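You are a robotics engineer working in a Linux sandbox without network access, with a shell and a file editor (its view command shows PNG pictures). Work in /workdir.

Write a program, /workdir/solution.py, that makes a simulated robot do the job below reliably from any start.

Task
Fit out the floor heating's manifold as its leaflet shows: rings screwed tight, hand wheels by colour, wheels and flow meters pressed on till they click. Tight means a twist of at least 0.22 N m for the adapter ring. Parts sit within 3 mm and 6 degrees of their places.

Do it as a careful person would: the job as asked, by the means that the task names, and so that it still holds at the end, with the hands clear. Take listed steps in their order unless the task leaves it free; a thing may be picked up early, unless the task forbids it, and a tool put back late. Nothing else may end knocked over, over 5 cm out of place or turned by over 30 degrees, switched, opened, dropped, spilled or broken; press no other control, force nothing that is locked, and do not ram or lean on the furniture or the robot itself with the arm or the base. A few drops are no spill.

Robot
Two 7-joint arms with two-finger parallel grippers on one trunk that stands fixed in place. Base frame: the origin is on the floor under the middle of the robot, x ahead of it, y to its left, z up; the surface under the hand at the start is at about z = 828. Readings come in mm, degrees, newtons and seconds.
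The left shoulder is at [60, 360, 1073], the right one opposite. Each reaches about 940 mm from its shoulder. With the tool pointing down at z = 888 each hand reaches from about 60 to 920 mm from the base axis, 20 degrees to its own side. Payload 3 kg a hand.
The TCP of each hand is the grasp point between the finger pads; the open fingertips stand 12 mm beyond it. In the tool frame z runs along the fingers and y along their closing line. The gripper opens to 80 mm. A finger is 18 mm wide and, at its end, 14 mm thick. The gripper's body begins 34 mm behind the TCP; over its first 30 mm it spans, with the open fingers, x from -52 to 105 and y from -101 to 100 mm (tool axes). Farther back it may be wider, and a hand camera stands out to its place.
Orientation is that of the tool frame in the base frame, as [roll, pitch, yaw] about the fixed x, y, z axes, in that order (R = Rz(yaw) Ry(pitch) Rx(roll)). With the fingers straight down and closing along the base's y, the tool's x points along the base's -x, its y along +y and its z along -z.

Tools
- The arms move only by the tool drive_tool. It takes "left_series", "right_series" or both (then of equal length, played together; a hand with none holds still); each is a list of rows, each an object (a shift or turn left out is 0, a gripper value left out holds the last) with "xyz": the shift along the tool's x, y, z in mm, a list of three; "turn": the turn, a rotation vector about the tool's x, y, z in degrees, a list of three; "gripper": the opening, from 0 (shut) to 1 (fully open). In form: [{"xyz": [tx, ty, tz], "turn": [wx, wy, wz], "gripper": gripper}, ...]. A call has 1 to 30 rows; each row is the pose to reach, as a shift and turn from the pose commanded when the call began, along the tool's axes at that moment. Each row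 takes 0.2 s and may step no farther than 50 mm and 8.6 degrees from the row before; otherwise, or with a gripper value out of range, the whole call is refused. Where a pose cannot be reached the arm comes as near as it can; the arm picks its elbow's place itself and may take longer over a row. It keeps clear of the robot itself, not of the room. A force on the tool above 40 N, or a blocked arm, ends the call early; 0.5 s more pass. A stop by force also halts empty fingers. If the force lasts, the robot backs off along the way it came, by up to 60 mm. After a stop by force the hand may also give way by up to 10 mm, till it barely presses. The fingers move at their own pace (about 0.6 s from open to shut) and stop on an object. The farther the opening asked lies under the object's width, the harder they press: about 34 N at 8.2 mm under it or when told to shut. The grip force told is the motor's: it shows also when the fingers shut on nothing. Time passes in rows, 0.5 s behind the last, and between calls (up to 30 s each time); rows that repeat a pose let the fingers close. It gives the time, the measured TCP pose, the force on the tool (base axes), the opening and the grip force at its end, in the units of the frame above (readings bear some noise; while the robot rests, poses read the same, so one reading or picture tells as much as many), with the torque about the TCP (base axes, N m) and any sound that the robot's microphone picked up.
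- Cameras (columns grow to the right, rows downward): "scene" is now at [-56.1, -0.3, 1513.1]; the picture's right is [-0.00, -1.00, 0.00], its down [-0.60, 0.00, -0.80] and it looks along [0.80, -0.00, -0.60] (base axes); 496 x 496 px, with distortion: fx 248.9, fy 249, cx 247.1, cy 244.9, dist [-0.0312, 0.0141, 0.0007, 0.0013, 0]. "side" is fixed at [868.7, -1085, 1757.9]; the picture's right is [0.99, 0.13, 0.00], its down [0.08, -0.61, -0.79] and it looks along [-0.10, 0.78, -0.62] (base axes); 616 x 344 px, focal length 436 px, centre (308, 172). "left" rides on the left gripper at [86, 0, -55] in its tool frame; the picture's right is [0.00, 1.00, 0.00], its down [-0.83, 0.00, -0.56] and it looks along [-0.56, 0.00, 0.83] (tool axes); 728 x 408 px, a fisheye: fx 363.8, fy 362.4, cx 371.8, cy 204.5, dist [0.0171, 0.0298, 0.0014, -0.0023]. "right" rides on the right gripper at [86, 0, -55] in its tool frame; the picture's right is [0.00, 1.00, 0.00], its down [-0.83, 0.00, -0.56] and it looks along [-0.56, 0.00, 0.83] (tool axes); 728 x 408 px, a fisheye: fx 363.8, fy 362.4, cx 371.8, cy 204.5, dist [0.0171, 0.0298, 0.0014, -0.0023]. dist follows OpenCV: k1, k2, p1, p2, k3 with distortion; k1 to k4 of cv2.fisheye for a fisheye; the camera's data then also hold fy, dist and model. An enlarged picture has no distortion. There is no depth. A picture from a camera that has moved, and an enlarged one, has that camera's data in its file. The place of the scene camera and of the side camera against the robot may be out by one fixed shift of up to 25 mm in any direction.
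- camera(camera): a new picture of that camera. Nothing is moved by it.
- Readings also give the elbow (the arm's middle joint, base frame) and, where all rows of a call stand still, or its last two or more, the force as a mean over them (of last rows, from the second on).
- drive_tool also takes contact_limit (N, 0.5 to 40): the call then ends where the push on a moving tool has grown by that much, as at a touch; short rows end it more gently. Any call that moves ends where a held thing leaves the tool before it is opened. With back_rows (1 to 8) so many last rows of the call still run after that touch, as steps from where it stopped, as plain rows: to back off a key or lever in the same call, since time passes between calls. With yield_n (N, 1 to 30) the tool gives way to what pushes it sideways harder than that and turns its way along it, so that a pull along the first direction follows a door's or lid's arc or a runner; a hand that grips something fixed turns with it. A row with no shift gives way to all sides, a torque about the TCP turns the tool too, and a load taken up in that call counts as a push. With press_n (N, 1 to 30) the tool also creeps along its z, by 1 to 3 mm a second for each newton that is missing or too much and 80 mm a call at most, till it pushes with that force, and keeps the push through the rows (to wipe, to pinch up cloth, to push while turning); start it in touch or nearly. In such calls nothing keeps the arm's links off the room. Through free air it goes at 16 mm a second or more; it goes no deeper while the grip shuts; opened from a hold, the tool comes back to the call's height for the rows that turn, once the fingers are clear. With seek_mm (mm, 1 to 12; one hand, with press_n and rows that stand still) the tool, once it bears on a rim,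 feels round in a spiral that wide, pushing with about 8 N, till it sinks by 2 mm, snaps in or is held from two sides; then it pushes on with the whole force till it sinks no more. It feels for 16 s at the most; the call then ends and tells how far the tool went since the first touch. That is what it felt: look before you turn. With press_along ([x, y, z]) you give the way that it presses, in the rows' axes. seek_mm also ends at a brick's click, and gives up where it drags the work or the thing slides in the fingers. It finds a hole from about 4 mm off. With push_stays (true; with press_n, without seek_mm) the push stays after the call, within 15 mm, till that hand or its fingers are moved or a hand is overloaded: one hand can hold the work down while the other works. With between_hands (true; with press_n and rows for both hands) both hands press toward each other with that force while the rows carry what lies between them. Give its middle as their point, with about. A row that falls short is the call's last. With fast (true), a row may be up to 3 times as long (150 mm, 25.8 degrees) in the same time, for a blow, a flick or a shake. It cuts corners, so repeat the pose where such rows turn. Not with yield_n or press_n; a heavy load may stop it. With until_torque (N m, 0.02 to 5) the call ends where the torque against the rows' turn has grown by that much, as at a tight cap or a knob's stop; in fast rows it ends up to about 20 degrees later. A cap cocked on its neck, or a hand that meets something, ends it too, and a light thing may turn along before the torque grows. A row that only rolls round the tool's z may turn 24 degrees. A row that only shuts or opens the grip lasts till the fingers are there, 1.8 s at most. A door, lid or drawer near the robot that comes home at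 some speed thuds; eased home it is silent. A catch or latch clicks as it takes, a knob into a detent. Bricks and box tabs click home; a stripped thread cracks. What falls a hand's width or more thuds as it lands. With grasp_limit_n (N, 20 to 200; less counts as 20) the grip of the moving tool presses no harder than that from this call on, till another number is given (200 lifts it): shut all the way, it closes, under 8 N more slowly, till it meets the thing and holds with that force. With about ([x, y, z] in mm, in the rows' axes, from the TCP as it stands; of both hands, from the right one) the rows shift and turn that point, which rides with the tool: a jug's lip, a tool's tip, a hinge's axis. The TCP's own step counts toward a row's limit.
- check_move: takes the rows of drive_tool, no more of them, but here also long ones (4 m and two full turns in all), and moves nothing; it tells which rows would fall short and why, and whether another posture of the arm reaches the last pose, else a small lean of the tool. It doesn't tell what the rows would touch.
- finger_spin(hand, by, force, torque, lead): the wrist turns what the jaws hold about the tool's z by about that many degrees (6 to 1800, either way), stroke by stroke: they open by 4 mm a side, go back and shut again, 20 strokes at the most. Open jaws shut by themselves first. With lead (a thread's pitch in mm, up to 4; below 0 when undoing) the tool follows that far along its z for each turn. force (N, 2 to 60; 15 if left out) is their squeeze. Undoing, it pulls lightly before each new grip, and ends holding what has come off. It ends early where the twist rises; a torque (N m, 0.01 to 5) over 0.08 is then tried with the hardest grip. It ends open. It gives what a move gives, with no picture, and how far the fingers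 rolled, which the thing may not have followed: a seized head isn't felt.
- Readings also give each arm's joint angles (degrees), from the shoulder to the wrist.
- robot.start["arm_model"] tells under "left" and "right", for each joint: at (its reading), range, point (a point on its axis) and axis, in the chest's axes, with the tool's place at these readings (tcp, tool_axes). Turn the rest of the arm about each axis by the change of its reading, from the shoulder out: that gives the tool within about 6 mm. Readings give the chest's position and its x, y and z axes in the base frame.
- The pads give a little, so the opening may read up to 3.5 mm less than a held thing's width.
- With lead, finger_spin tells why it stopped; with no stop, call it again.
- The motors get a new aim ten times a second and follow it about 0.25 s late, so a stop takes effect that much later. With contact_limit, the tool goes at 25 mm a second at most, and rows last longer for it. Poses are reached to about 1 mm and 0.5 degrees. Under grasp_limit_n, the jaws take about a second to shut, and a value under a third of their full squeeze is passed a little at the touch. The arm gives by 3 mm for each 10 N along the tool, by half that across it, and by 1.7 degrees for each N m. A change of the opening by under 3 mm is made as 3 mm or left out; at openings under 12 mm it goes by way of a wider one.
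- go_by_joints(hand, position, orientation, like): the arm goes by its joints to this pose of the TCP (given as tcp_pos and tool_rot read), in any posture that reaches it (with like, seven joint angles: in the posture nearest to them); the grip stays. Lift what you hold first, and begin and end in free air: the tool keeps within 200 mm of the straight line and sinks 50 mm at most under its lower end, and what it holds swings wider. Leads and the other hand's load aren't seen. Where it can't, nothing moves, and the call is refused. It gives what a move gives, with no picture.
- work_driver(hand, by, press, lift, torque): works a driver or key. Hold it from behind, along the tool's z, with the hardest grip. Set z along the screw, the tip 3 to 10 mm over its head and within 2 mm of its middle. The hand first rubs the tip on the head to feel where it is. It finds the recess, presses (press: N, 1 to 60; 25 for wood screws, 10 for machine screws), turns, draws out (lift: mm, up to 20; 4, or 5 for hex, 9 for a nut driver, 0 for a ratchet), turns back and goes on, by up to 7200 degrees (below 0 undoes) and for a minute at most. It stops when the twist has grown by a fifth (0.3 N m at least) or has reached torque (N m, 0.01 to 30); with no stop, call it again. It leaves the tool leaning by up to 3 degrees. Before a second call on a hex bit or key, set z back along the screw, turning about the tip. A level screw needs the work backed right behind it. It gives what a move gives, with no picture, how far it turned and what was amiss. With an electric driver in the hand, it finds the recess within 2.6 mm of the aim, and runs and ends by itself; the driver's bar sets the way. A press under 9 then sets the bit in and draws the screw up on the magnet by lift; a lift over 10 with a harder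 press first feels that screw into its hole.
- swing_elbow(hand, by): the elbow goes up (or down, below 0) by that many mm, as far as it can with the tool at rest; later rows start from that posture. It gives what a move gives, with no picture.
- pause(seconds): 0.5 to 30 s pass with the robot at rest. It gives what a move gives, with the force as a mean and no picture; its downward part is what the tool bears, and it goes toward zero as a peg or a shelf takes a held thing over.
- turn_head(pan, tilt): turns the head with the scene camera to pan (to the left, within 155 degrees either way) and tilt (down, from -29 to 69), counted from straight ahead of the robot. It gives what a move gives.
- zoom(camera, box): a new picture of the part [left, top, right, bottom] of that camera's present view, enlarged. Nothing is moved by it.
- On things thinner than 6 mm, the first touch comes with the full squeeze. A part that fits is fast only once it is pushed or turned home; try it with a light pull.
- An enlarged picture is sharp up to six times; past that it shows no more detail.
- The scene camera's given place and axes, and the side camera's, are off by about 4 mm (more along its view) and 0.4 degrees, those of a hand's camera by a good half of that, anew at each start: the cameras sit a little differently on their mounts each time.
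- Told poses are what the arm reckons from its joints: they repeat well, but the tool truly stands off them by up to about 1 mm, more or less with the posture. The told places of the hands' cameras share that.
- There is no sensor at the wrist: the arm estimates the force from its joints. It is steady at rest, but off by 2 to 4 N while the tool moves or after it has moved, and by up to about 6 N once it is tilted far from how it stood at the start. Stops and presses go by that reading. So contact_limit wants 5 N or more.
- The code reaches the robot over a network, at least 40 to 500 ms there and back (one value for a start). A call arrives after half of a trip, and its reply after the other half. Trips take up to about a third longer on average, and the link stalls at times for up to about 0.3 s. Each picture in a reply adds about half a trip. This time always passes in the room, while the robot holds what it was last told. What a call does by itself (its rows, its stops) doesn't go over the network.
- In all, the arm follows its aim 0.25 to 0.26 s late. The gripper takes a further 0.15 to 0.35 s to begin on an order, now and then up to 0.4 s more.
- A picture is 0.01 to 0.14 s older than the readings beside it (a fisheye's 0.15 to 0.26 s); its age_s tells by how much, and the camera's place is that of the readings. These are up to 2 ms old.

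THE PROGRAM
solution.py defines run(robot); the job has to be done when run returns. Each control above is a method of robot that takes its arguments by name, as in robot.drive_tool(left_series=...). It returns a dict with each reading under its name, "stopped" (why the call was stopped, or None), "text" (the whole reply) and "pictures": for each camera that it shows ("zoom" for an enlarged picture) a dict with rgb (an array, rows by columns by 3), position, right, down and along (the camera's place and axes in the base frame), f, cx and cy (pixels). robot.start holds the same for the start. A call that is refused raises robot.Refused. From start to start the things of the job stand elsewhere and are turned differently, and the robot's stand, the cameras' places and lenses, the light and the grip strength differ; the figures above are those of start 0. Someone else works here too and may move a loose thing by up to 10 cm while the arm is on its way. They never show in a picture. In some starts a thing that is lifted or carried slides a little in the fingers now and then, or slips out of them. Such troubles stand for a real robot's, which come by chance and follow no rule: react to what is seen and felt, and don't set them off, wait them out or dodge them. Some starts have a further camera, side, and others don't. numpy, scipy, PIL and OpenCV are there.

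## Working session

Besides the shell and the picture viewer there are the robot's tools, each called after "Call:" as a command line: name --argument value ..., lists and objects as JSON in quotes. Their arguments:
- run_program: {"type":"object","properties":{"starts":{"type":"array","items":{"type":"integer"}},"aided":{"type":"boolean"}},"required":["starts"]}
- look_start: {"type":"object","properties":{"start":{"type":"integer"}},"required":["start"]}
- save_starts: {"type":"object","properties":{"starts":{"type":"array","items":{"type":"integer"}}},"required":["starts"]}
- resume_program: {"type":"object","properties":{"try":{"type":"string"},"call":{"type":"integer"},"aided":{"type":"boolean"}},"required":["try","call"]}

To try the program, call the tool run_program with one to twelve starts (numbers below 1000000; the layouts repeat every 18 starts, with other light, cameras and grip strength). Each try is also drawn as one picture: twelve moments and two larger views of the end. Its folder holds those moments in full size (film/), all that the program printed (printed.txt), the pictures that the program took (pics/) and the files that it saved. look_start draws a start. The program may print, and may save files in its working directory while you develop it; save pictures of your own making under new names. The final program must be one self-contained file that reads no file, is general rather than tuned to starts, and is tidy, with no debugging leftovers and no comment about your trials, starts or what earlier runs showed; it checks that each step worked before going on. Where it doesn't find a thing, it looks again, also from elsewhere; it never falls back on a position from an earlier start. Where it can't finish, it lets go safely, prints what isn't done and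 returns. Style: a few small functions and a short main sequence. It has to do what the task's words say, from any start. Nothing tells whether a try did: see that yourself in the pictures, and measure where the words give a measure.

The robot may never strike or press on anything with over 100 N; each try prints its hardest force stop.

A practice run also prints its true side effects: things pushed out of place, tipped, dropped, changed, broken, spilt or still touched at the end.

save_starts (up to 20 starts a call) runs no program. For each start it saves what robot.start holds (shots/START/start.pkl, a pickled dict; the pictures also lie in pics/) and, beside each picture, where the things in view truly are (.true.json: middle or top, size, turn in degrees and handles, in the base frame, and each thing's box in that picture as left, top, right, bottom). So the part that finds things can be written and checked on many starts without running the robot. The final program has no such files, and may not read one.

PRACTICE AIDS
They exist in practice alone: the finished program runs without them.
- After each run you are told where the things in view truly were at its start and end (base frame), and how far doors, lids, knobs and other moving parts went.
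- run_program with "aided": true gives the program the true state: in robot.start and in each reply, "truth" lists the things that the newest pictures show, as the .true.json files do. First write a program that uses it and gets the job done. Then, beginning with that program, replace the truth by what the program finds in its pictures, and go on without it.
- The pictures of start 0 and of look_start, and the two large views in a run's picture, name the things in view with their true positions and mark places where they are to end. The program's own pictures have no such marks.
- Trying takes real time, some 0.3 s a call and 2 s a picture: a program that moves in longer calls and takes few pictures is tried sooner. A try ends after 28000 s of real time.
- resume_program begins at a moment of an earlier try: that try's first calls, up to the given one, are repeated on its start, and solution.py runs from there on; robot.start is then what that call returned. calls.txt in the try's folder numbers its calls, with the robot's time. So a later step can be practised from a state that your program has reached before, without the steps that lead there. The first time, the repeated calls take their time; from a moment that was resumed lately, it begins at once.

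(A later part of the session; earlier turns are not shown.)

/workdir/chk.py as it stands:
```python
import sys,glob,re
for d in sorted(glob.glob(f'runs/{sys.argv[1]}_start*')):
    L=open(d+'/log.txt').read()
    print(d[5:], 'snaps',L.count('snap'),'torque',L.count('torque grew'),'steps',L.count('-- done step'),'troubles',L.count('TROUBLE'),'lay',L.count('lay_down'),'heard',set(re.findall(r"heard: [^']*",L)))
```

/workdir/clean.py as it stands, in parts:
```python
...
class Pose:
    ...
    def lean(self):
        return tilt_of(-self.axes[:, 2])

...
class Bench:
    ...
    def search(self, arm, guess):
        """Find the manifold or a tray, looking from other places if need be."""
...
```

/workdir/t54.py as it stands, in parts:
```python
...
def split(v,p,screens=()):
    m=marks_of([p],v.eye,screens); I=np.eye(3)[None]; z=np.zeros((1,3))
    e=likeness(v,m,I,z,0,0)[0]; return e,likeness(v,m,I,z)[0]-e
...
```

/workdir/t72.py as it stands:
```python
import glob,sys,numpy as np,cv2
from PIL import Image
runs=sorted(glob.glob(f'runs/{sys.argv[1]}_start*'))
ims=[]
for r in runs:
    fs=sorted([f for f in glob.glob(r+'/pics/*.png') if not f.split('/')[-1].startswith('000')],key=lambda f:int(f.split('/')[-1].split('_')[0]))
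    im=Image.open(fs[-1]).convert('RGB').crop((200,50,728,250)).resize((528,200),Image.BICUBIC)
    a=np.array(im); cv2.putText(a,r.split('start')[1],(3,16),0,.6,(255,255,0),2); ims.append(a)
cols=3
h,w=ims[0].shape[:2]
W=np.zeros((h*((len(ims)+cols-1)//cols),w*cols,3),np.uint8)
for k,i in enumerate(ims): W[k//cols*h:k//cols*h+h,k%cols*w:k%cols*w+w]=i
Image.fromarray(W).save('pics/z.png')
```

Call:
run_program --starts '[324,325,328,329,331,337,339,341,300,326,332,338]'

```text
start 324: the program ran to its end; ended at 1318 s after 807 calls; force stops 0; side effects: none; picture: runs/051_start324/film.png
truly, at the start (base frame, mm): heating manifold middle [711.0, -14.0, 868.0], turned -91.0 degrees; valve insert middle [662.0, 281.0, 852.0], turned 93.0 degrees; valve insert middle [724.0, 333.0, 852.0], turned -8.0 degrees; valve insert middle [746.0, 275.0, 852.0], turned 138.0 degrees; valve insert middle [656.0, 355.0, 852.0], turned 167.0 degrees; adapter ring middle [606.0, 396.0, 840.0], turned -87.0 degrees; red hand wheel middle [626.0, -242.0, 852.0], turned 3.0 degrees; flow meter middle [707.0, -403.0, 863.0], turned -98.0 degrees; adapter ring middle [610.0, 332.0, 840.0], turned -87.0 degrees; yellow hand wheel middle [720.0, -340.0, 852.0], turned -98.0 degrees; flow meter middle [727.0, -457.0, 844.0], turned -114.0 degrees; adapter ring middle [613.0, 268.0, 840.0], turned -87.0 degrees; green hand wheel middle [604.0, -333.0, 852.0], turned -81.0 degrees; flow meter middle [659.0, -389.0, 844.0], turned 113.0 degrees; adapter ring middle [641.0, 210.0, 840.0], turned -2.0 degrees; blue hand wheel middle [731.0, -267.0, 852.0], turned -98.0 degrees
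truly, at the end (base frame, mm): heating manifold middle [710.0, -13.0, 868.0], turned -92.0 degrees; valve insert middle [750.0, -45.0, 908.0], turned 72.0 degrees; valve insert middle [756.0, 78.0, 908.0], turned -6.0 degrees; valve insert middle [748.0, -107.0, 908.0], turned 117.0 degrees; valve insert middle [752.0, 16.0, 908.0], turned -165.0 degrees; adapter ring middle [755.0, 78.0, 908.0], turned 172.0 degrees; red hand wheel middle [755.0, 78.0, 927.0], turned 20.0 degrees; flow meter middle [677.0, 81.0, 909.0], turned -81.0 degrees; adapter ring middle [748.0, -108.0, 908.0], turned -129.0 degrees; yellow hand wheel middle [753.0, 16.0, 927.0], turned -94.0 degrees; flow meter middle [670.0, -105.0, 909.0], turned -129.0 degrees; adapter ring middle [750.0, -46.0, 908.0], turned -137.0 degrees; green hand wheel middle [750.0, -46.0, 927.0], turned -41.0 degrees; flow meter middle [675.0, 19.0, 909.0], turned 168.0 degrees; adapter ring middle [753.0, 16.0, 908.0], turned 16.0 degrees; blue hand wheel middle [748.0, -108.0, 927.0], turned -58.0 degrees
real 3302 cpu 95 sim 1317.9

start 325: the program ran to its end; ended at 1349 s after 805 calls; force stops 0; side effects: none; picture: runs/051_start325/film.png
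truly, at the start (base frame, mm): heating manifold middle [701.0, 22.0, 868.0], turned -92.0 degrees; valve insert middle [721.0, 345.0, 852.0], turned -85.0 degrees; valve insert middle [784.0, 423.0, 852.0], turned 34.0 degrees; valve insert middle [724.0, 291.0, 852.0], turned 83.0 degrees; valve insert middle [808.0, 280.0, 852.0], turned -153.0 degrees; adapter ring middle [673.0, 443.0, 840.0], turned -87.0 degrees; red hand wheel middle [665.0, -208.0, 852.0], turned 123.0 degrees; flow meter middle [741.0, -319.0, 844.0], turned 70.0 degrees; adapter ring middle [676.0, 380.0, 840.0], turned -87.0 degrees; yellow hand wheel middle [756.0, -271.0, 852.0], turned -85.0 degrees; flow meter middle [697.0, -393.0, 844.0], turned -175.0 degrees; adapter ring middle [679.0, 316.0, 840.0], turned -87.0 degrees; green hand wheel middle [652.0, -280.0, 852.0], turned -85.0 degrees; flow meter middle [688.0, -342.0, 863.0], turned -85.0 degrees; adapter ring middle [682.0, 252.0, 840.0], turned -87.0 degrees; blue hand wheel middle [734.0, -198.0, 852.0], turned 8.0 degrees
truly, at the end (base frame, mm): heating manifold middle [699.0, 21.0, 868.0], turned -92.0 degrees; valve insert middle [738.0, -73.0, 908.0], turned -104.0 degrees; valve insert middle [740.0, -12.0, 908.0], turned 14.0 degrees; valve insert middle [742.0, 51.0, 908.0], turned 59.0 degrees; valve insert middle [745.0, 112.0, 908.0], turned -164.0 degrees; adapter ring middle [745.0, 112.0, 908.0], turned -180.0 degrees; red hand wheel middle [745.0, 112.0, 927.0], turned 119.0 degrees; flow meter middle [665.0, 54.0, 909.0], turned -172.0 degrees; adapter ring middle [740.0, -12.0, 908.0], turned -153.0 degrees; yellow hand wheel middle [743.0, 50.0, 927.0], turned 14.0 degrees; flow meter middle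 [662.0, -8.0, 909.0], turned -127.0 degrees; adapter ring middle [738.0, -73.0, 908.0], turned -130.0 degrees; green hand wheel middle [740.0, -12.0, 927.0], turned -47.0 degrees; flow meter middle [667.0, 115.0, 909.0], turned -54.0 degrees; adapter ring middle [743.0, 50.0, 908.0], turned -69.0 degrees; blue hand wheel middle [738.0, -73.0, 927.0], turned 0.0 degrees
real 3386 cpu 88 sim 1348.6

start 328: the program ran to its end; ended at 1524 s after 882 calls; force stops 0; side effects: none; picture: runs/051_start328/film.png
truly, at the start (base frame, mm): heating manifold middle [698.0, 78.0, 868.0], turned -90.0 degrees; valve insert middle [738.0, 453.0, 852.0], turned 51.0 degrees; valve insert middle [673.0, 406.0, 852.0], turned -31.0 degrees; valve insert middle [751.0, 317.0, 852.0], turned 59.0 degrees; valve insert middle [712.0, 294.0, 852.0], turned -90.0 degrees; adapter ring middle [661.0, 480.0, 840.0], turned -62.0 degrees; red hand wheel middle [615.0, -146.0, 852.0], turned -90.0 degrees; flow meter middle [747.0, -302.0, 844.0], turned -11.0 degrees; adapter ring middle [618.0, 421.0, 840.0], turned -90.0 degrees; yellow hand wheel middle [718.0, -220.0, 852.0], turned -90.0 degrees; flow meter middle [716.0, -349.0, 844.0], turned 65.0 degrees; adapter ring middle [619.0, 357.0, 840.0], turned -90.0 degrees; green hand wheel middle [614.0, -219.0, 852.0], turned -90.0 degrees; flow meter middle [586.0, -278.0, 844.0], turned 116.0 degrees; adapter ring middle [656.0, 295.0, 840.0], turned -179.0 degrees; blue hand wheel middle [719.0, -147.0, 852.0], turned -90.0 degrees
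truly, at the end (base frame, mm): heating manifold middle [696.0, 78.0, 868.0], turned -90.0 degrees; valve insert middle [738.0, 109.0, 908.0], turned 64.0 degrees; valve insert middle [737.0, 47.0, 908.0], turned -53.0 degrees; valve insert middle [738.0, -15.0, 908.0], turned 38.0 degrees; valve insert middle [738.0, 171.0, 908.0], turned -68.0 degrees; adapter ring middle [739.0, 171.0, 908.0], turned -148.0 degrees; red hand wheel middle [739.0, 171.0, 927.0], turned -50.0 degrees; flow meter middle [660.0, 47.0, 909.0], turned 147.0 degrees; adapter ring middle [738.0, 47.0, 908.0], turned -128.0 degrees; yellow hand wheel middle [738.0, 109.0, 927.0], turned -50.0 degrees; flow meter middle [660.0, -15.0, 909.0], turned 164.0 degrees; adapter ring middle [738.0, -15.0, 908.0], turned -130.0 degrees; green hand wheel middle [738.0, 47.0, 927.0], turned -57.0 degrees; flow meter middle [660.0, 109.0, 909.0], turned -140.0 degrees; adapter ring middle [738.0, 109.0, 908.0], turned -147.0 degrees; blue hand wheel middle [738.0, -15.0, 927.0], turned -62.0 degrees
TROUBLE 90 pick the valve insert has slipped out of the fingers
Mishap: the valve insert has slipped out of the fingers.
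TROUBLE 171 feel_in the valve insert does not find its seat
Mishap: the valve insert does not find its seat.
TROUBLE 743 pick the fingers have not got the flow meter
Mishap: the fingers have not got the flow meter.
TROUBLE 817 pick the fingers have not got the flow meter
Mishap: the fingers have not got the flow meter.
TROUBLE 818 get_clear the right hand did not get there: None
TROUBLE 825 pick the flow meter is no longer where it was
Mishap: the flow meter is no longer where it was.
real 3528 cpu 138 sim 1523.6

start 329: the program ran to its end; ended at 1628 s after 817 calls; force stops 0; side effects: none; picture: runs/051_start329/film.png
truly, at the start (base frame, mm): heating manifold middle [689.0, 88.0, 868.0], turned -88.0 degrees; valve insert middle [745.0, 306.0, 852.0], turned -172.0 degrees; valve insert middle [567.0, 454.0, 852.0], turned -160.0 degrees; valve insert middle [745.0, 353.0, 852.0], turned 157.0 degrees; valve insert middle [656.0, 387.0, 852.0], turned 87.0 degrees; adapter ring middle [608.0, 509.0, 840.0], turned -89.0 degrees; red hand wheel middle [626.0, -152.0, 852.0], turned -93.0 degrees; flow meter middle [718.0, -295.0, 863.0], turned -93.0 degrees; adapter ring middle [610.0, 445.0, 840.0], turned -89.0 degrees; yellow hand wheel middle [726.0, -231.0, 852.0], turned -93.0 degrees; flow meter middle [651.0, -336.0, 844.0], turned -145.0 degrees; adapter ring middle [600.0, 390.0, 840.0], turned 159.0 degrees; green hand wheel middle [622.0, -225.0, 852.0], turned -93.0 degrees; flow meter middle [648.0, -291.0, 863.0], turned -93.0 degrees; adapter ring middle [648.0, 326.0, 840.0], turned 10.0 degrees; blue hand wheel middle [730.0, -158.0, 852.0], turned -93.0 degrees
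truly, at the end (base frame, mm): heating manifold middle [687.0, 88.0, 868.0], turned -88.0 degrees; valve insert middle [730.0, 58.0, 908.0], turned 169.0 degrees; valve insert middle [728.0, 120.0, 908.0], turned -172.0 degrees; valve insert middle [727.0, 182.0, 908.0], turned -52.0 degrees; valve insert middle [732.0, -4.0, 908.0], turned 63.0 degrees; adapter ring middle [726.0, 182.0, 908.0], turned 179.0 degrees; red hand wheel middle [726.0, 182.0, 927.0], turned -89.0 degrees; flow meter middle [648.0, 180.0, 909.0], turned -64.0 degrees; adapter ring middle [732.0, -4.0, 908.0], turned -160.0 degrees; yellow hand wheel middle [728.0, 120.0, 927.0], turned 7.0 degrees; flow meter middle [652.0, 56.0, 909.0], turned -129.0 degrees; adapter ring middle [730.0, 58.0, 908.0], turned 121.0 degrees; green hand wheel middle [730.0, 58.0, 927.0], turned -53.0 degrees; flow meter middle [650.0, 118.0, 909.0], turned -64.0 degrees; adapter ring middle [728.0, 120.0, 908.0], turned 34.0 degrees; blue hand wheel middle [732.0, -4.0, 927.0], turned -66.0 degrees
TROUBLE 36 pick the valve insert is no longer where it was
Mishap: the valve insert is no longer where it was.
TROUBLE 139 pick something is in the way of the left fingers
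Mishap: something is in the way of the left fingers.
TROUBLE 178 pick the valve insert has slipped out of the fingers
Mishap: the valve insert has slipped out of the fingers.
real 3844 cpu 93 sim 1628.2

start 331: the program ran to its end; ended at 1145 s after 726 calls; force stops 0; side effects: none; picture: runs/051_start331/film.png
truly, at the start (base frame, mm): heating manifold middle [616.0, -21.0, 868.0], turned -80.0 degrees; valve insert middle [688.0, 262.0, 852.0], turned -35.0 degrees; valve insert middle [646.0, 332.0, 852.0], turned -156.0 degrees; valve insert middle [615.0, 385.0, 852.0], turned -105.0 degrees; valve insert middle [629.0, 269.0, 852.0], turned -134.0 degrees; adapter ring middle [567.0, 396.0, 840.0], turned -85.0 degrees; red hand wheel middle [547.0, -247.0, 852.0], turned -89.0 degrees; flow meter middle [651.0, -382.0, 863.0], turned -89.0 degrees; adapter ring middle [573.0, 332.0, 840.0], turned -85.0 degrees; yellow hand wheel middle [653.0, -317.0, 852.0], turned -89.0 degrees; flow meter middle [597.0, -455.0, 863.0], turned -95.0 degrees; adapter ring middle [576.0, 278.0, 840.0], turned 102.0 degrees; green hand wheel middle [549.0, -320.0, 852.0], turned -89.0 degrees; flow meter middle [581.0, -384.0, 863.0], turned -89.0 degrees; adapter ring middle [578.0, 198.0, 840.0], turned -75.0 degrees; blue hand wheel middle [616.0, -235.0, 852.0], turned -90.0 degrees
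truly, at the end (base frame, mm): heating manifold middle [614.0, -21.0, 868.0], turned -81.0 degrees; valve insert middle [640.0, 78.0, 908.0], turned -59.0 degrees; valve insert middle [661.0, -45.0, 908.0], turned 178.0 degrees; valve insert middle [671.0, -106.0, 908.0], turned -126.0 degrees; valve insert middle [650.0, 16.0, 908.0], turned -156.0 degrees; adapter ring middle [640.0, 77.0, 908.0], turned -65.0 degrees; red hand wheel middle [640.0, 77.0, 927.0], turned -93.0 degrees; flow meter middle [563.0, 65.0, 909.0], turned -58.0 degrees; adapter ring middle [660.0, -45.0, 908.0], turned -138.0 degrees; yellow hand wheel middle [650.0, 16.0, 927.0], turned -73.0 degrees; flow meter middle [583.0, -58.0, 909.0], turned -76.0 degrees; adapter ring middle [671.0, -106.0, 908.0], turned 96.0 degrees; green hand wheel middle [660.0, -45.0, 927.0], turned -27.0 degrees; flow meter middle [573.0, 3.0, 909.0], turned -69.0 degrees; adapter ring middle [650.0, 16.0, 908.0], turned -39.0 degrees; blue hand wheel middle [671.0, -106.0, 927.0], turned -15.0 degrees
real 2880 cpu 64 sim 1145.1

start 337: the program ran to its end; ended at 1226 s after 743 calls; force stops 0; side effects: none; picture: runs/051_start337/film.png
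truly, at the start (base frame, mm): heating manifold middle [651.0, 122.0, 868.0], turned -92.0 degrees; valve insert middle [735.0, 572.0, 852.0], turned 133.0 degrees; valve insert middle [745.0, 357.0, 852.0], turned -110.0 degrees; valve insert middle [676.0, 441.0, 852.0], turned 143.0 degrees; valve insert middle [689.0, 359.0, 852.0], turned -46.0 degrees; adapter ring middle [650.0, 549.0, 840.0], turned 137.0 degrees; red hand wheel middle [615.0, -107.0, 852.0], turned -88.0 degrees; flow meter middle [702.0, -230.0, 844.0], turned 107.0 degrees; adapter ring middle [620.0, 480.0, 840.0], turned -86.0 degrees; yellow hand wheel middle [722.0, -175.0, 852.0], turned -88.0 degrees; flow meter middle [693.0, -295.0, 863.0], turned -88.0 degrees; adapter ring middle [624.0, 417.0, 840.0], turned -86.0 degrees; green hand wheel middle [601.0, -180.0, 852.0], turned 167.0 degrees; flow meter middle [651.0, -243.0, 863.0], turned -88.0 degrees; adapter ring middle [628.0, 353.0, 840.0], turned -86.0 degrees; blue hand wheel middle [680.0, -102.0, 852.0], turned -153.0 degrees
truly, at the end (base frame, mm): heating manifold middle [650.0, 122.0, 868.0], turned -93.0 degrees; valve insert middle [697.0, 213.0, 908.0], turned 8.0 degrees; valve insert middle [693.0, 151.0, 908.0], turned -113.0 degrees; valve insert middle [690.0, 89.0, 908.0], turned 128.0 degrees; valve insert middle [687.0, 27.0, 908.0], turned -65.0 degrees; adapter ring middle [697.0, 213.0, 908.0], turned 16.0 degrees; red hand wheel middle [697.0, 213.0, 927.0], turned -82.0 degrees; flow meter middle [609.0, 31.0, 909.0], turned -140.0 degrees; adapter ring middle [690.0, 89.0, 908.0], turned -110.0 degrees; yellow hand wheel middle [693.0, 151.0, 927.0], turned 100.0 degrees; flow meter middle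 [619.0, 217.0, 909.0], turned -56.0 degrees; adapter ring middle [687.0, 27.0, 908.0], turned -129.0 degrees; green hand wheel middle [690.0, 89.0, 927.0], turned -166.0 degrees; flow meter middle [612.0, 93.0, 909.0], turned -71.0 degrees; adapter ring middle [693.0, 151.0, 908.0], turned -60.0 degrees; blue hand wheel middle [687.0, 27.0, 927.0], turned -147.0 degrees
TROUBLE 459 pick the yellow hand wheel is no longer where it was
Mishap: the yellow hand wheel is no longer where it was.
real 3113 cpu 72 sim 1225.9

start 339: the program ran to its end; ended at 1349 s after 818 calls; force stops 0; side effects: none; picture: runs/051_start339/film.png
truly, at the start (base frame, mm): heating manifold middle [694.0, -82.0, 868.0], turned -87.0 degrees; valve insert middle [716.0, 350.0, 852.0], turned 66.0 degrees; valve insert middle [737.0, 125.0, 852.0], turned 68.0 degrees; valve insert middle [727.0, 227.0, 852.0], turned -92.0 degrees; valve insert middle [799.0, 250.0, 852.0], turned 14.0 degrees; adapter ring middle [654.0, 330.0, 840.0], turned -83.0 degrees; red hand wheel middle [648.0, -312.0, 852.0], turned -84.0 degrees; flow meter middle [762.0, -440.0, 863.0], turned -84.0 degrees; adapter ring middle [662.0, 267.0, 840.0], turned -83.0 degrees; yellow hand wheel middle [732.0, -382.0, 852.0], turned -92.0 degrees; flow meter middle [776.0, -505.0, 844.0], turned -174.0 degrees; adapter ring middle [651.0, 201.0, 840.0], turned -17.0 degrees; green hand wheel middle [656.0, -385.0, 852.0], turned -84.0 degrees; flow meter middle [635.0, -434.0, 844.0], turned 113.0 degrees; adapter ring middle [679.0, 140.0, 840.0], turned -83.0 degrees; blue hand wheel middle [713.0, -300.0, 852.0], turned 162.0 degrees
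truly, at the end (base frame, mm): heating manifold middle [693.0, -82.0, 868.0], turned -87.0 degrees; valve insert middle [733.0, -49.0, 908.0], turned 9.0 degrees; valve insert middle [736.0, -111.0, 908.0], turned 72.0 degrees; valve insert middle [730.0, 13.0, 908.0], turned -5.0 degrees; valve insert middle [740.0, -173.0, 908.0], turned -25.0 degrees; adapter ring middle [733.0, -49.0, 908.0], turned -69.0 degrees; red hand wheel middle [729.0, 13.0, 927.0], turned -40.0 degrees; flow meter middle [652.0, 9.0, 909.0], turned -63.0 degrees; adapter ring middle [736.0, -111.0, 908.0], turned -114.0 degrees; yellow hand wheel middle [733.0, -49.0, 927.0], turned -42.0 degrees; flow meter middle [658.0, -115.0, 909.0], turned 176.0 degrees; adapter ring middle [740.0, -173.0, 908.0], turned -62.0 degrees; green hand wheel middle [736.0, -111.0, 927.0], turned -80.0 degrees; flow meter middle [655.0, -53.0, 909.0], turned -129.0 degrees; adapter ring middle [729.0, 13.0, 908.0], turned -61.0 degrees; blue hand wheel middle [740.0, -173.0, 927.0], turned -158.0 degrees
TROUBLE 40 view_manifold the valve insert has slipped out of the fingers
Mishap: the valve insert has slipped out of the fingers.
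real 3266 cpu 106 sim 1349.0

start 341: the program ran to its end; ended at 1212 s after 752 calls; force stops 0; side effects: none; picture: runs/051_start341/film.png
truly, at the start (base frame, mm): heating manifold middle [695.0, 80.0, 868.0], turned -80.0 degrees; valve insert middle [568.0, 378.0, 852.0], turned -138.0 degrees; valve insert middle [665.0, 301.0, 852.0], turned -40.0 degrees; valve insert middle [741.0, 458.0, 852.0], turned -163.0 degrees; valve insert middle [739.0, 312.0, 852.0], turned -44.0 degrees; adapter ring middle [575.0, 502.0, 840.0], turned 118.0 degrees; red hand wheel middle [646.0, -156.0, 852.0], turned 60.0 degrees; flow meter middle [741.0, -297.0, 844.0], turned 81.0 degrees; adapter ring middle [608.0, 438.0, 840.0], turned -91.0 degrees; yellow hand wheel middle [722.0, -221.0, 852.0], turned -85.0 degrees; flow meter middle [699.0, -341.0, 863.0], turned -85.0 degrees; adapter ring middle [637.0, 368.0, 840.0], turned -138.0 degrees; green hand wheel middle [636.0, -233.0, 852.0], turned 158.0 degrees; flow meter middle [654.0, -292.0, 863.0], turned -85.0 degrees; adapter ring middle [606.0, 310.0, 840.0], turned -91.0 degrees; blue hand wheel middle [716.0, -148.0, 852.0], turned -85.0 degrees
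truly, at the end (base frame, mm): heating manifold middle [693.0, 83.0, 868.0], turned -80.0 degrees; valve insert middle [751.0, -1.0, 908.0], turned -157.0 degrees; valve insert middle [740.0, 60.0, 908.0], turned -60.0 degrees; valve insert middle [717.0, 182.0, 908.0], turned -124.0 degrees; valve insert middle [729.0, 121.0, 908.0], turned -43.0 degrees; adapter ring middle [718.0, 182.0, 908.0], turned -1.0 degrees; red hand wheel middle [718.0, 182.0, 927.0], turned 78.0 degrees; flow meter middle [663.0, 46.0, 909.0], turned -148.0 degrees; adapter ring middle [740.0, 60.0, 908.0], turned -130.0 degrees; yellow hand wheel middle [729.0, 121.0, 927.0], turned -63.0 degrees; flow meter middle [641.0, 168.0, 909.0], turned -54.0 degrees; adapter ring middle [751.0, -1.0, 908.0], turned 179.0 degrees; green hand wheel middle [740.0, 60.0, 927.0], turned -139.0 degrees; flow meter middle [652.0, 107.0, 909.0], turned -54.0 degrees; adapter ring middle [729.0, 121.0, 908.0], turned -62.0 degrees; blue hand wheel middle [751.0, -1.0, 927.0], turned -47.0 degrees
TROUBLE 649 pick the flow meter has slipped out of the fingers
Mishap: the flow meter has slipped out of the fingers.
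real 2985 cpu 72 sim 1212.1

start 300: the program ran to its end; ended at 1336 s after 782 calls; force stops 0; side effects: none; picture: runs/051_start300/film.png
truly, at the start (base frame, mm): heating manifold middle [789.0, -10.0, 868.0], turned -92.0 degrees; valve insert middle [797.0, 314.0, 852.0], turned 161.0 degrees; valve insert middle [770.0, 366.0, 852.0], turned -25.0 degrees; valve insert middle [824.0, 364.0, 852.0], turned 148.0 degrees; valve insert middle [827.0, 187.0, 852.0], turned -77.0 degrees; adapter ring middle [719.0, 396.0, 840.0], turned -90.0 degrees; red hand wheel middle [729.0, -260.0, 852.0], turned 124.0 degrees; flow meter middle [845.0, -413.0, 844.0], turned 92.0 degrees; adapter ring middle [719.0, 332.0, 840.0], turned -90.0 degrees; yellow hand wheel middle [811.0, -322.0, 852.0], turned -88.0 degrees; flow meter middle [763.0, -451.0, 863.0], turned 84.0 degrees; adapter ring middle [719.0, 268.0, 840.0], turned -90.0 degrees; green hand wheel middle [707.0, -327.0, 852.0], turned -88.0 degrees; flow meter middle [740.0, -390.0, 863.0], turned -88.0 degrees; adapter ring middle [719.0, 204.0, 840.0], turned -90.0 degrees; blue hand wheel middle [808.0, -250.0, 852.0], turned -88.0 degrees
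truly, at the end (base frame, mm): heating manifold middle [749.0, -13.0, 868.0], turned -94.0 degrees; valve insert middle [792.0, 15.0, 908.0], turned 142.0 degrees; valve insert middle [788.0, -47.0, 908.0], turned -46.0 degrees; valve insert middle [784.0, -108.0, 908.0], turned 114.0 degrees; valve insert middle [797.0, 77.0, 908.0], turned -122.0 degrees; adapter ring middle [798.0, 77.0, 908.0], turned 166.0 degrees; red hand wheel middle [798.0, 77.0, 927.0], turned 130.0 degrees; flow meter middle [706.0, -103.0, 909.0], turned -139.0 degrees; adapter ring middle [783.0, -109.0, 908.0], turned -140.0 degrees; yellow hand wheel middle [793.0, 15.0, 927.0], turned -72.0 degrees; flow meter middle [710.0, -41.0, 909.0], turned 103.0 degrees; adapter ring middle [788.0, -47.0, 908.0], turned -137.0 degrees; green hand wheel middle [788.0, -47.0, 927.0], turned -48.0 degrees; flow meter middle [720.0, 83.0, 909.0], turned -59.0 degrees; adapter ring middle [793.0, 15.0, 908.0], turned -48.0 degrees; blue hand wheel middle [783.0, -109.0, 927.0], turned -58.0 degrees
TROUBLE 142 pick something is in the way of the left fingers
Mishap: something is in the way of the left fingers.
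TROUBLE 211 pick the fingers have not got the adapter ring
Mishap: the fingers have not got the adapter ring.
TROUBLE 220 pick something is in the way of the left fingers
Mishap: something is in the way of the left fingers.
real 3163 cpu 82 sim 1336.0

start 326: the program ran to its end; ended at 1258 s after 775 calls; force stops 0; side effects: none; picture: runs/051_start326/film.png
truly, at the start (base frame, mm): heating manifold middle [782.0, -80.0, 868.0], turned -92.0 degrees; valve insert middle [781.0, 328.0, 852.0], turned 116.0 degrees; valve insert middle [853.0, 158.0, 852.0], turned 46.0 degrees; valve insert middle [775.0, 208.0, 852.0], turned 152.0 degrees; valve insert middle [789.0, 138.0, 852.0], turned -88.0 degrees; adapter ring middle [694.0, 346.0, 840.0], turned -152.0 degrees; red hand wheel middle [716.0, -312.0, 852.0], turned 104.0 degrees; flow meter middle [844.0, -440.0, 844.0], turned 127.0 degrees; adapter ring middle [769.0, 278.0, 840.0], turned 77.0 degrees; yellow hand wheel middle [819.0, -375.0, 852.0], turned -91.0 degrees; flow meter middle [784.0, -492.0, 863.0], turned -91.0 degrees; adapter ring middle [702.0, 227.0, 840.0], turned 61.0 degrees; green hand wheel middle [700.0, -382.0, 852.0], turned 4.0 degrees; flow meter middle [744.0, -439.0, 863.0], turned -91.0 degrees; adapter ring middle [724.0, 150.0, 840.0], turned -89.0 degrees; blue hand wheel middle [790.0, -293.0, 852.0], turned -39.0 degrees
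truly, at the end (base frame, mm): heating manifold middle [739.0, -79.0, 868.0], turned -94.0 degrees; valve insert middle [788.0, 11.0, 908.0], turned 36.0 degrees; valve insert middle [779.0, -113.0, 908.0], turned 28.0 degrees; valve insert middle [783.0, -51.0, 908.0], turned 144.0 degrees; valve insert middle [775.0, -174.0, 908.0], turned -117.0 degrees; adapter ring middle [788.0, 11.0, 908.0], turned 99.0 degrees; red hand wheel middle [788.0, 11.0, 927.0], turned 102.0 degrees; flow meter middle [697.0, -169.0, 909.0], turned -160.0 degrees; adapter ring middle [779.0, -113.0, 908.0], turned 18.0 degrees; yellow hand wheel middle [783.0, -51.0, 927.0], turned -51.0 degrees; flow meter middle [701.0, -108.0, 909.0], turned -69.0 degrees; adapter ring middle [783.0, -51.0, 908.0], turned 24.0 degrees; green hand wheel middle [779.0, -113.0, 927.0], turned 69.0 degrees; flow meter middle [710.0, 16.0, 909.0], turned -71.0 degrees; adapter ring middle [775.0, -175.0, 908.0], turned -9.0 degrees; blue hand wheel middle [775.0, -175.0, 927.0], turned 15.0 degrees
real 3180 cpu 77 sim 1257.9

start 332: the program ran to its end; ended at 1657 s after 817 calls; force stops 0; side effects: none; picture: runs/051_start332/film.png
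truly, at the start (base frame, mm): heating manifold middle [805.0, 80.0, 868.0], turned -91.0 degrees; valve insert middle [844.0, 519.0, 852.0], turned -68.0 degrees; valve insert middle [841.0, 457.0, 852.0], turned -146.0 degrees; valve insert middle [758.0, 494.0, 852.0], turned 166.0 degrees; valve insert middle [834.0, 320.0, 852.0], turned 155.0 degrees; adapter ring middle [711.0, 497.0, 840.0], turned -90.0 degrees; red hand wheel middle [699.0, -154.0, 852.0], turned -5.0 degrees; flow meter middle [813.0, -294.0, 863.0], turned -92.0 degrees; adapter ring middle [710.0, 433.0, 840.0], turned -90.0 degrees; yellow hand wheel middle [819.0, -229.0, 852.0], turned -92.0 degrees; flow meter middle [830.0, -350.0, 844.0], turned -161.0 degrees; adapter ring middle [710.0, 369.0, 840.0], turned -90.0 degrees; green hand wheel middle [745.0, -231.0, 852.0], turned -44.0 degrees; flow meter middle [685.0, -252.0, 844.0], turned 44.0 degrees; adapter ring middle [710.0, 305.0, 840.0], turned -90.0 degrees; blue hand wheel middle [782.0, -146.0, 852.0], turned -74.0 degrees
truly, at the end (base frame, mm): heating manifold middle [762.0, 82.0, 868.0], turned -91.0 degrees; valve insert middle [804.0, 113.0, 908.0], turned -55.0 degrees; valve insert middle [803.0, 51.0, 908.0], turned -166.0 degrees; valve insert middle [805.0, 175.0, 908.0], turned 21.0 degrees; valve insert middle [803.0, -11.0, 908.0], turned 137.0 degrees; adapter ring middle [804.0, 113.0, 908.0], turned 171.0 degrees; red hand wheel middle [805.0, 175.0, 927.0], turned 102.0 degrees; flow meter middle [727.0, 176.0, 909.0], turned -62.0 degrees; adapter ring middle [803.0, 51.0, 908.0], turned -116.0 degrees; yellow hand wheel middle [804.0, 113.0, 927.0], turned -10.0 degrees; flow meter middle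 [724.0, -10.0, 909.0], turned 164.0 degrees; adapter ring middle [802.0, -11.0, 908.0], turned -127.0 degrees; green hand wheel middle [803.0, 51.0, 927.0], turned -17.0 degrees; flow meter middle [725.0, 52.0, 909.0], turned -147.0 degrees; adapter ring middle [805.0, 175.0, 908.0], turned -56.0 degrees; blue hand wheel middle [802.0, -11.0, 927.0], turned -47.0 degrees
TROUBLE 115 pick the valve insert is no longer where it was
Mishap: the valve insert is no longer where it was.
real 3855 cpu 92 sim 1656.5

start 338: the program ran to its end; ended at 1373 s after 803 calls; force stops 0; side effects: none; picture: runs/051_start338/film.png
truly, at the start (base frame, mm): heating manifold middle [808.0, -67.0, 868.0], turned -91.0 degrees; valve insert middle [851.0, 338.0, 852.0], turned 84.0 degrees; valve insert middle [785.0, 166.0, 852.0], turned -33.0 degrees; valve insert middle [683.0, 200.0, 852.0], turned 70.0 degrees; valve insert middle [858.0, 132.0, 852.0], turned 54.0 degrees; adapter ring middle [710.0, 358.0, 840.0], turned -56.0 degrees; red hand wheel middle [715.0, -303.0, 852.0], turned -86.0 degrees; flow meter middle [825.0, -411.0, 844.0], turned 139.0 degrees; adapter ring middle [728.0, 285.0, 840.0], turned -91.0 degrees; yellow hand wheel middle [813.0, -360.0, 852.0], turned -175.0 degrees; flow meter middle [827.0, -499.0, 844.0], turned 143.0 degrees; adapter ring middle [770.0, 232.0, 840.0], turned 9.0 degrees; green hand wheel middle [720.0, -376.0, 852.0], turned -86.0 degrees; flow meter middle [714.0, -453.0, 844.0], turned 109.0 degrees; adapter ring middle [726.0, 157.0, 840.0], turned -91.0 degrees; blue hand wheel middle [787.0, -298.0, 852.0], turned 158.0 degrees
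truly, at the end (base frame, mm): heating manifold middle [767.0, -67.0, 868.0], turned -92.0 degrees; valve insert middle [808.0, -100.0, 908.0], turned 62.0 degrees; valve insert middle [811.0, -38.0, 908.0], turned -37.0 degrees; valve insert middle [805.0, -162.0, 908.0], turned 80.0 degrees; valve insert middle [813.0, 24.0, 908.0], turned 27.0 degrees; adapter ring middle [813.0, 24.0, 908.0], turned 60.0 degrees; red hand wheel middle [813.0, 24.0, 927.0], turned -67.0 degrees; flow meter middle [730.0, -97.0, 909.0], turned -138.0 degrees; adapter ring middle [805.0, -162.0, 908.0], turned 139.0 degrees; yellow hand wheel middle [810.0, -38.0, 927.0], turned -102.0 degrees; flow meter middle [727.0, -159.0, 909.0], turned -135.0 degrees; adapter ring middle [810.0, -38.0, 908.0], turned 3.0 degrees; green hand wheel middle [808.0, -100.0, 927.0], turned -46.0 degrees; flow meter middle [732.0, -35.0, 909.0], turned -120.0 degrees; adapter ring middle [808.0, -100.0, 908.0], turned -39.0 degrees; blue hand wheel middle [805.0, -162.0, 927.0], turned -163.0 degrees
real 3319 cpu 84 sim 1373.2
```

```bash
cd /workdir && cp -r src src_bak_051 && python3 chk.py 051 && python3 t72.py 051 && grep -h calibrate runs/051_start*/log.txt | cut -c12-90 | head -24
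```

```text
051_start300 snaps 8 torque 4 steps 22 troubles 3 lay 1 heard {'heard: snap'}
051_start324 snaps 8 torque 4 steps 22 troubles 0 lay 3 heard {'heard: snap'}
051_start325 snaps 8 torque 4 steps 22 troubles 0 lay 3 heard {'heard: snap'}
051_start326 snaps 8 torque 4 steps 22 troubles 0 lay 1 heard {'heard: snap'}
051_start328 snaps 8 torque 4 steps 22 troubles 6 lay 4 heard {'heard: snap'}
051_start329 snaps 8 torque 4 steps 22 troubles 3 lay 2 heard {'heard: snap'}
051_start331 snaps 8 torque 4 steps 22 troubles 0 lay 1 heard {'heard: snap'}
051_start332 snaps 8 torque 4 steps 22 troubles 1 lay 2 heard {'heard: snap'}
051_start337 snaps 8 torque 4 steps 22 troubles 1 lay 1 heard {'heard: snap'}
051_start338 snaps 8 torque 4 steps 22 troubles 0 lay 2 heard {'heard: snap'}
051_start339 snaps 8 torque 4 steps 22 troubles 1 lay 3 heard {'heard: snap'}
051_start341 snaps 8 torque 4 steps 22 troubles 1 lay 1 heard {'heard: snap'}
 calibrate [0.8 0.4 5.1] tint [1.04, 1.0, 0.96]
 calibrate [-0.1  0.2 -0.7] tint [1.15, 1.0, 0.9]
 calibrate [ 2.  -2.  -4.5] tint [1.05, 1.0, 0.94]
 calibrate [0.9 0.6 1.8] tint [1.05, 1.0, 0.92]
 calibrate [ 1.6 -1.4  5. ] tint [1.0, 1.0, 0.96]
 calibrate [-0.4  1.4  3.5] tint [0.99, 1.0, 0.96]
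 calibrate [ 2.1 -1.1  5.3] tint [1.02, 1.0, 0.97]
 calibrate [ 1.5  1.1 -1. ] tint [1.03, 1.0, 0.98]
 calibrate [-1.8 -2.2  2.5] tint [1.04, 1.0, 0.98]
 calibrate [-0.4  0.6  1.3] tint [1.06, 1.0, 0.96]
 calibrate [ 2.4 -1.9 -4.5] tint [1.06, 1.0, 0.97]
 calibrate [0.5 0.9 1.8] tint [1.02, 1.0, 0.99]
 calibrate [1.7 1.6 4.8] tint [0.99, 1.0, 1.01]
 calibrate [-0.8 -0.5 -4.5] tint [0.97, 1.0, 1.05]
 calibrate [ 0.7 -0.9  2.9] tint [1.1, 1.0, 0.98]
 calibrate [-1.8  0.5 -4. ] tint [1.04, 1.0, 0.99]
 calibrate [ 0.8  0.2 -3.5] tint [1.0, 1.0, 1.02]
 calibrate [-0.   1.5  0. ] tint [0.97, 1.0, 1.03]
 calibrate [-2.7  0.4 -0.2] tint [0.97, 1.0, 1.01]
 calibrate [ 0.5 -0.6  0.6] tint [1.01, 1.0, 0.98]
 calibrate [1.4 0.9 4.4] tint [0.96, 1.0, 1.02]
 calibrate [-2.2 -0.3  7. ] tint [0.94, 1.0, 1.06]
 calibrate [ 0.8  1.3 -0.9] tint [1.0, 1.0, 1.03]
 calibrate [-3.8  1.2  2.1] tint [1.1, 1.0, 0.98]
```

View /workdir/pics/z.png

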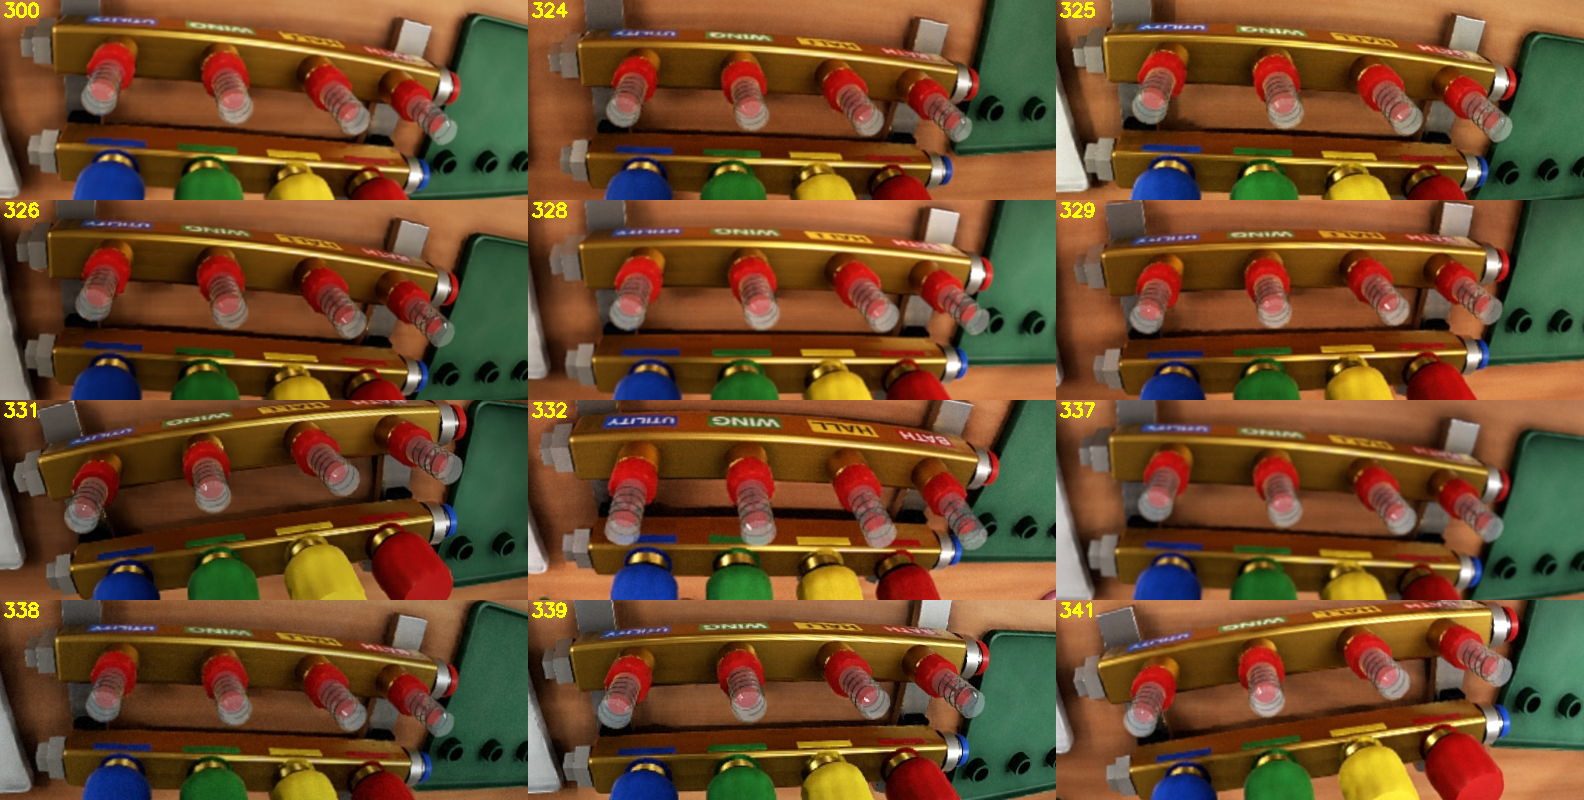

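```bash
cd /workdir && awk '{s=$0; sub(/^\[ */,"",s); k=s+0; if ((k>=728 && k<=775)||(k>=803 && k<=850)) print}' runs/051_start328/log.txt | grep -v "\* drive\|choose\|see/confirm\|view_manifold" | cut -c1-250
```

```text
[ 728 1223] -- done step 20
[ 728 1223] fit flow meter 2
[ 732 1230]   sightings flo[ 716. -349.]t97b9:1.36 r20
[ 734 1233]   sightings flo[ 746. -304.]t97b-97:1.32 r20
[ 734 1233]   survey flo[ 686. -354.]t97:1.36 flo[ 749. -273.]t97:1.32
[ 734 1233]   pick right <opt 11.4 at [ 694.4 -346.7  857.5] h-21 lean25 span30+14>
[ 736 1246]     see/pick d[0.2 0.1 0. ] turn 1.1 s1.43
[ 740 1252]     feel_to False miss [0.1 0.1 0.7] F[1.9 1.2 2.4]
[ 742 1255]     set_jaws 0 w0.0 F[0.8 0.3 5.7]
[ 743 1257]     set_jaws 44 w44.2 F[2.2 0.8 0.6]
[ 743 1257]     TROUBLE the fingers have not got the flow meter 
[ 744 1259] fit flow meter 2
[ 748 1265]   sightings flo[ 756. -356.]t97b-28:1.03 r20
[ 750 1268]   sightings flo[ 748. -300.]t97b-94:1.42 r20
[ 750 1268]   survey flo[ 729. -342.]t97:1.03 flo[ 750. -269.]t97:1.42
[ 750 1268]   pick right <opt 18.9 at [ 747.1 -295.6  862. ] h2 lean28 span63+14>
[ 752 1284]     see/pick d[ 0.9 -0.4  0. ] turn 0.6 s1.58
[ 754 1289]     feel_to False miss [-0.3 -0.4 -0.4] F[ 1.8 -0.7  3.6]
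[ 756 1292]     set_jaws 0 w28.7 F[2.4 0.4 4.1]
[ 757 1294]   lay_down right right
[ 759 1296]     see/held d[ 0.4  0.  -0.1] foot[ 0.3  0.  -0. ] turn -0.1 s0.01
[ 762 1304]     feel_to True miss [ 0.2 -0.2  2.3] F[0.2 1.2 1. ]
[ 764 1307]     set_jaws 77 w77.3 F[-0.3  1.   0.6]
[ 769 1313]   sightings flo[ 631. -226.]t97b-133:1.34 r20
[ 771 1317]   sightings flo[ 755. -365.]t97b-36:1.08 r20
[ 771 1317]   survey flo[ 652. -204.]t97:1.34 flo[ 729. -347.]t97:1.08
[ 771 1317]   pick right <opt 7.4 at [ 620.4 -238.2  850.3] h-133 lean46 span16+16>
[ 774 1326]     see/pick d[0.9 2.  0. ] turn 0.2 s1.41
[ 806 1378]   sightings flo[ 755. -365.]t97b-35:1.09 r20
[ 806 1378]   survey flo[ 730. -347.]t97:1.09
[ 806 1378]   pick right <opt 8.3 at [ 735.1 -351.   857.5] h-35 lean25 span24+14>
[ 808 1386]     see/pick d[ 1.4 -2.1  0. ] turn 4.4 s1.18
[ 812 1392]     feel_to False miss [-0.6 -0.2  0.2] F[2.1 0.5 0.5]
[ 816 1397]     set_jaws 0 w0.0 F[-2.   3.5 16.4]
[ 817 1400]     set_jaws 38 w38.0 F[0.8 0.9 0.2]
[ 817 1400]     TROUBLE the fingers have not got the flow meter 
[ 818 1401] TROUBLE the right hand did not get there: None clock: 1401.2 | left_tcp_pos: [430.0, 420.2, 1130.2] | left_tool_rot: [-179.8, 0.1, -179.9] | left_force: [-0.3, -1.0, 0.5] | left_moment: [0.11, 0.02, -0.09] | left_width: 45.8 | left_grip_f
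[ 818 1401] fit flow meter 3
[ 822 1408]   sightings flo[ 759. -366.]t97b-29:1.08 r20
[ 822 1408]   survey flo[ 732. -351.]t97:1.08
[ 822 1408]   pick right <opt 9.0 at [ 738.1 -354.4  857.5] h151 lean25 span24+14>
[ 825 1420]     see/pick d[-2.9  2.3  0. ] turn 9.5 s1.02
[ 825 1420]     TROUBLE the flow meter is no longer where it was 
[ 826 1421] fit flow meter 3
[ 831 1431]   sightings flo[ 760. -366.]t97b-29:1.07 r20
[ 831 1431]   survey flo[ 732. -351.]t97:1.07
[ 831 1431]   pick right <opt 9.8 at [ 738.6 -358.4  854.9] h-14 lean0 span23+14>
[ 833 1438]     see/pick d[-2.5  1.2  0. ] turn 2.5 s1.18
[ 837 1445]     feel_to False miss [-0.  -0.1 -0.9] F[ 0.7  1.4 -0.1]
[ 839 1448]     set_jaws 0 w11.8 F[-0.3  0.7  0. ]
[ 840 1449]   lay_down right right
[ 842 1451]     see/held d[-0.1  0.  -0.3] foot[-0.1  0.  -0.3] turn 0.0 s0.03
[ 845 1460]     feel_to True miss [-0.  -0.2  1.7] F[ 1.6  0.6 -0.7]
[ 847 1462]     set_jaws 37 w36.6 F[0.6 0.1 0. ]
```

```bash
cd /workdir && cat > t92.py <<'E'
import glob,re,collections
T=collections.defaultdict(collections.Counter); ex=collections.defaultdict(list)
for d in sorted(glob.glob('runs/03[89]_start*')+glob.glob('runs/04[014]_start*')+glob.glob('runs/05*_start*')):
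    try: L=open(d+'/log.txt').read().split('\n')
    except: continue
    for i,l in enumerate(L):
        m=re.search(r' pick right <opt ([\d.]+) at \[(.*?)\] h(-?\d+) lean(\d+) span(\d+)\+(14|7)>',l)
        if not m or 'flo' not in L[i-1] or 'whe' in L[i-1] or re.search('(red|blu|gre|yel)\[',L[i-1]): continue
        z=float(m.group(2).split()[2]); lean=int(m.group(4)); span=int(m.group(5)); res=None
        for k in L[i+1:i+8]:
            if 'no longer' in k: break
            if 'in the way' in k: res='way'; break
            mm=re.search(r'set_jaws 0 w([\d.]+)',k)
            if mm:
                w=float(mm.group(1)); res='none' if w<8 else 'swivel' if abs(w-span)>6 else 'ok'; break
        if res is None: continue
        import numpy as np
        low=z-12*np.cos(np.radians(lean))-9*np.sin(np.radians(lean))
        key=('end' if span>55 else 'mid' if span>33 else 'side', int((low-832)//1.5*1.5), 'leaned' if lean>15 else 'upright')
        T[key][res]+=1
        if res!='ok': ex[key].append(d[5:8]+'_'+d.split('start')[1]+':'+l[1:5].strip())
for k in sorted(T): print(k,dict(T[k]),ex[k][:5])
E
python3 t92.py
```

```text
('end', 0, 'upright') {'ok': 1} []
('end', 1, 'upright') {'ok': 10} []
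('end', 3, 'leaned') {'ok': 5} []
('end', 3, 'upright') {'ok': 20} []
('end', 4, 'leaned') {'swivel': 3, 'ok': 7} ['039_91:690', '039_95:708', '044_203:715']
('end', 6, 'leaned') {'ok': 1, 'swivel': 1} ['051_325:748']
('end', 7, 'leaned') {'swivel': 1} ['050_307:822']
('end', 10, 'upright') {'ok': 5} []
('end', 15, 'leaned') {'swivel': 1} ['051_328:750']
('side', 1, 'upright') {'swivel': 1} ['041_72008:765']
('side', 3, 'upright') {'ok': 6} []
('side', 4, 'leaned') {'ok': 13, 'swivel': 1} ['040_105:755']
('side', 4, 'upright') {'ok': 15, 'swivel': 2} ['040_99:748', '041_144009:738']
('side', 6, 'leaned') {'ok': 3} []
('side', 6, 'upright') {'ok': 5} []
('side', 7, 'leaned') {'ok': 4, 'swivel': 3} ['041_18007:676', '044_205:687', '050_303:865']
('side', 10, 'leaned') {'none': 2} ['051_328:734', '051_328:806']
('side', 10, 'upright') {'ok': 1, 'swivel': 1} ['051_328:831']/workdir/t92.py:8: SyntaxWarning: invalid escape sequence '\['
  if not m or 'flo' not in L[i-1] or 'whe' in L[i-1] or re.search('(red|blu|gre|yel)\[',L[i-1]): continue
```

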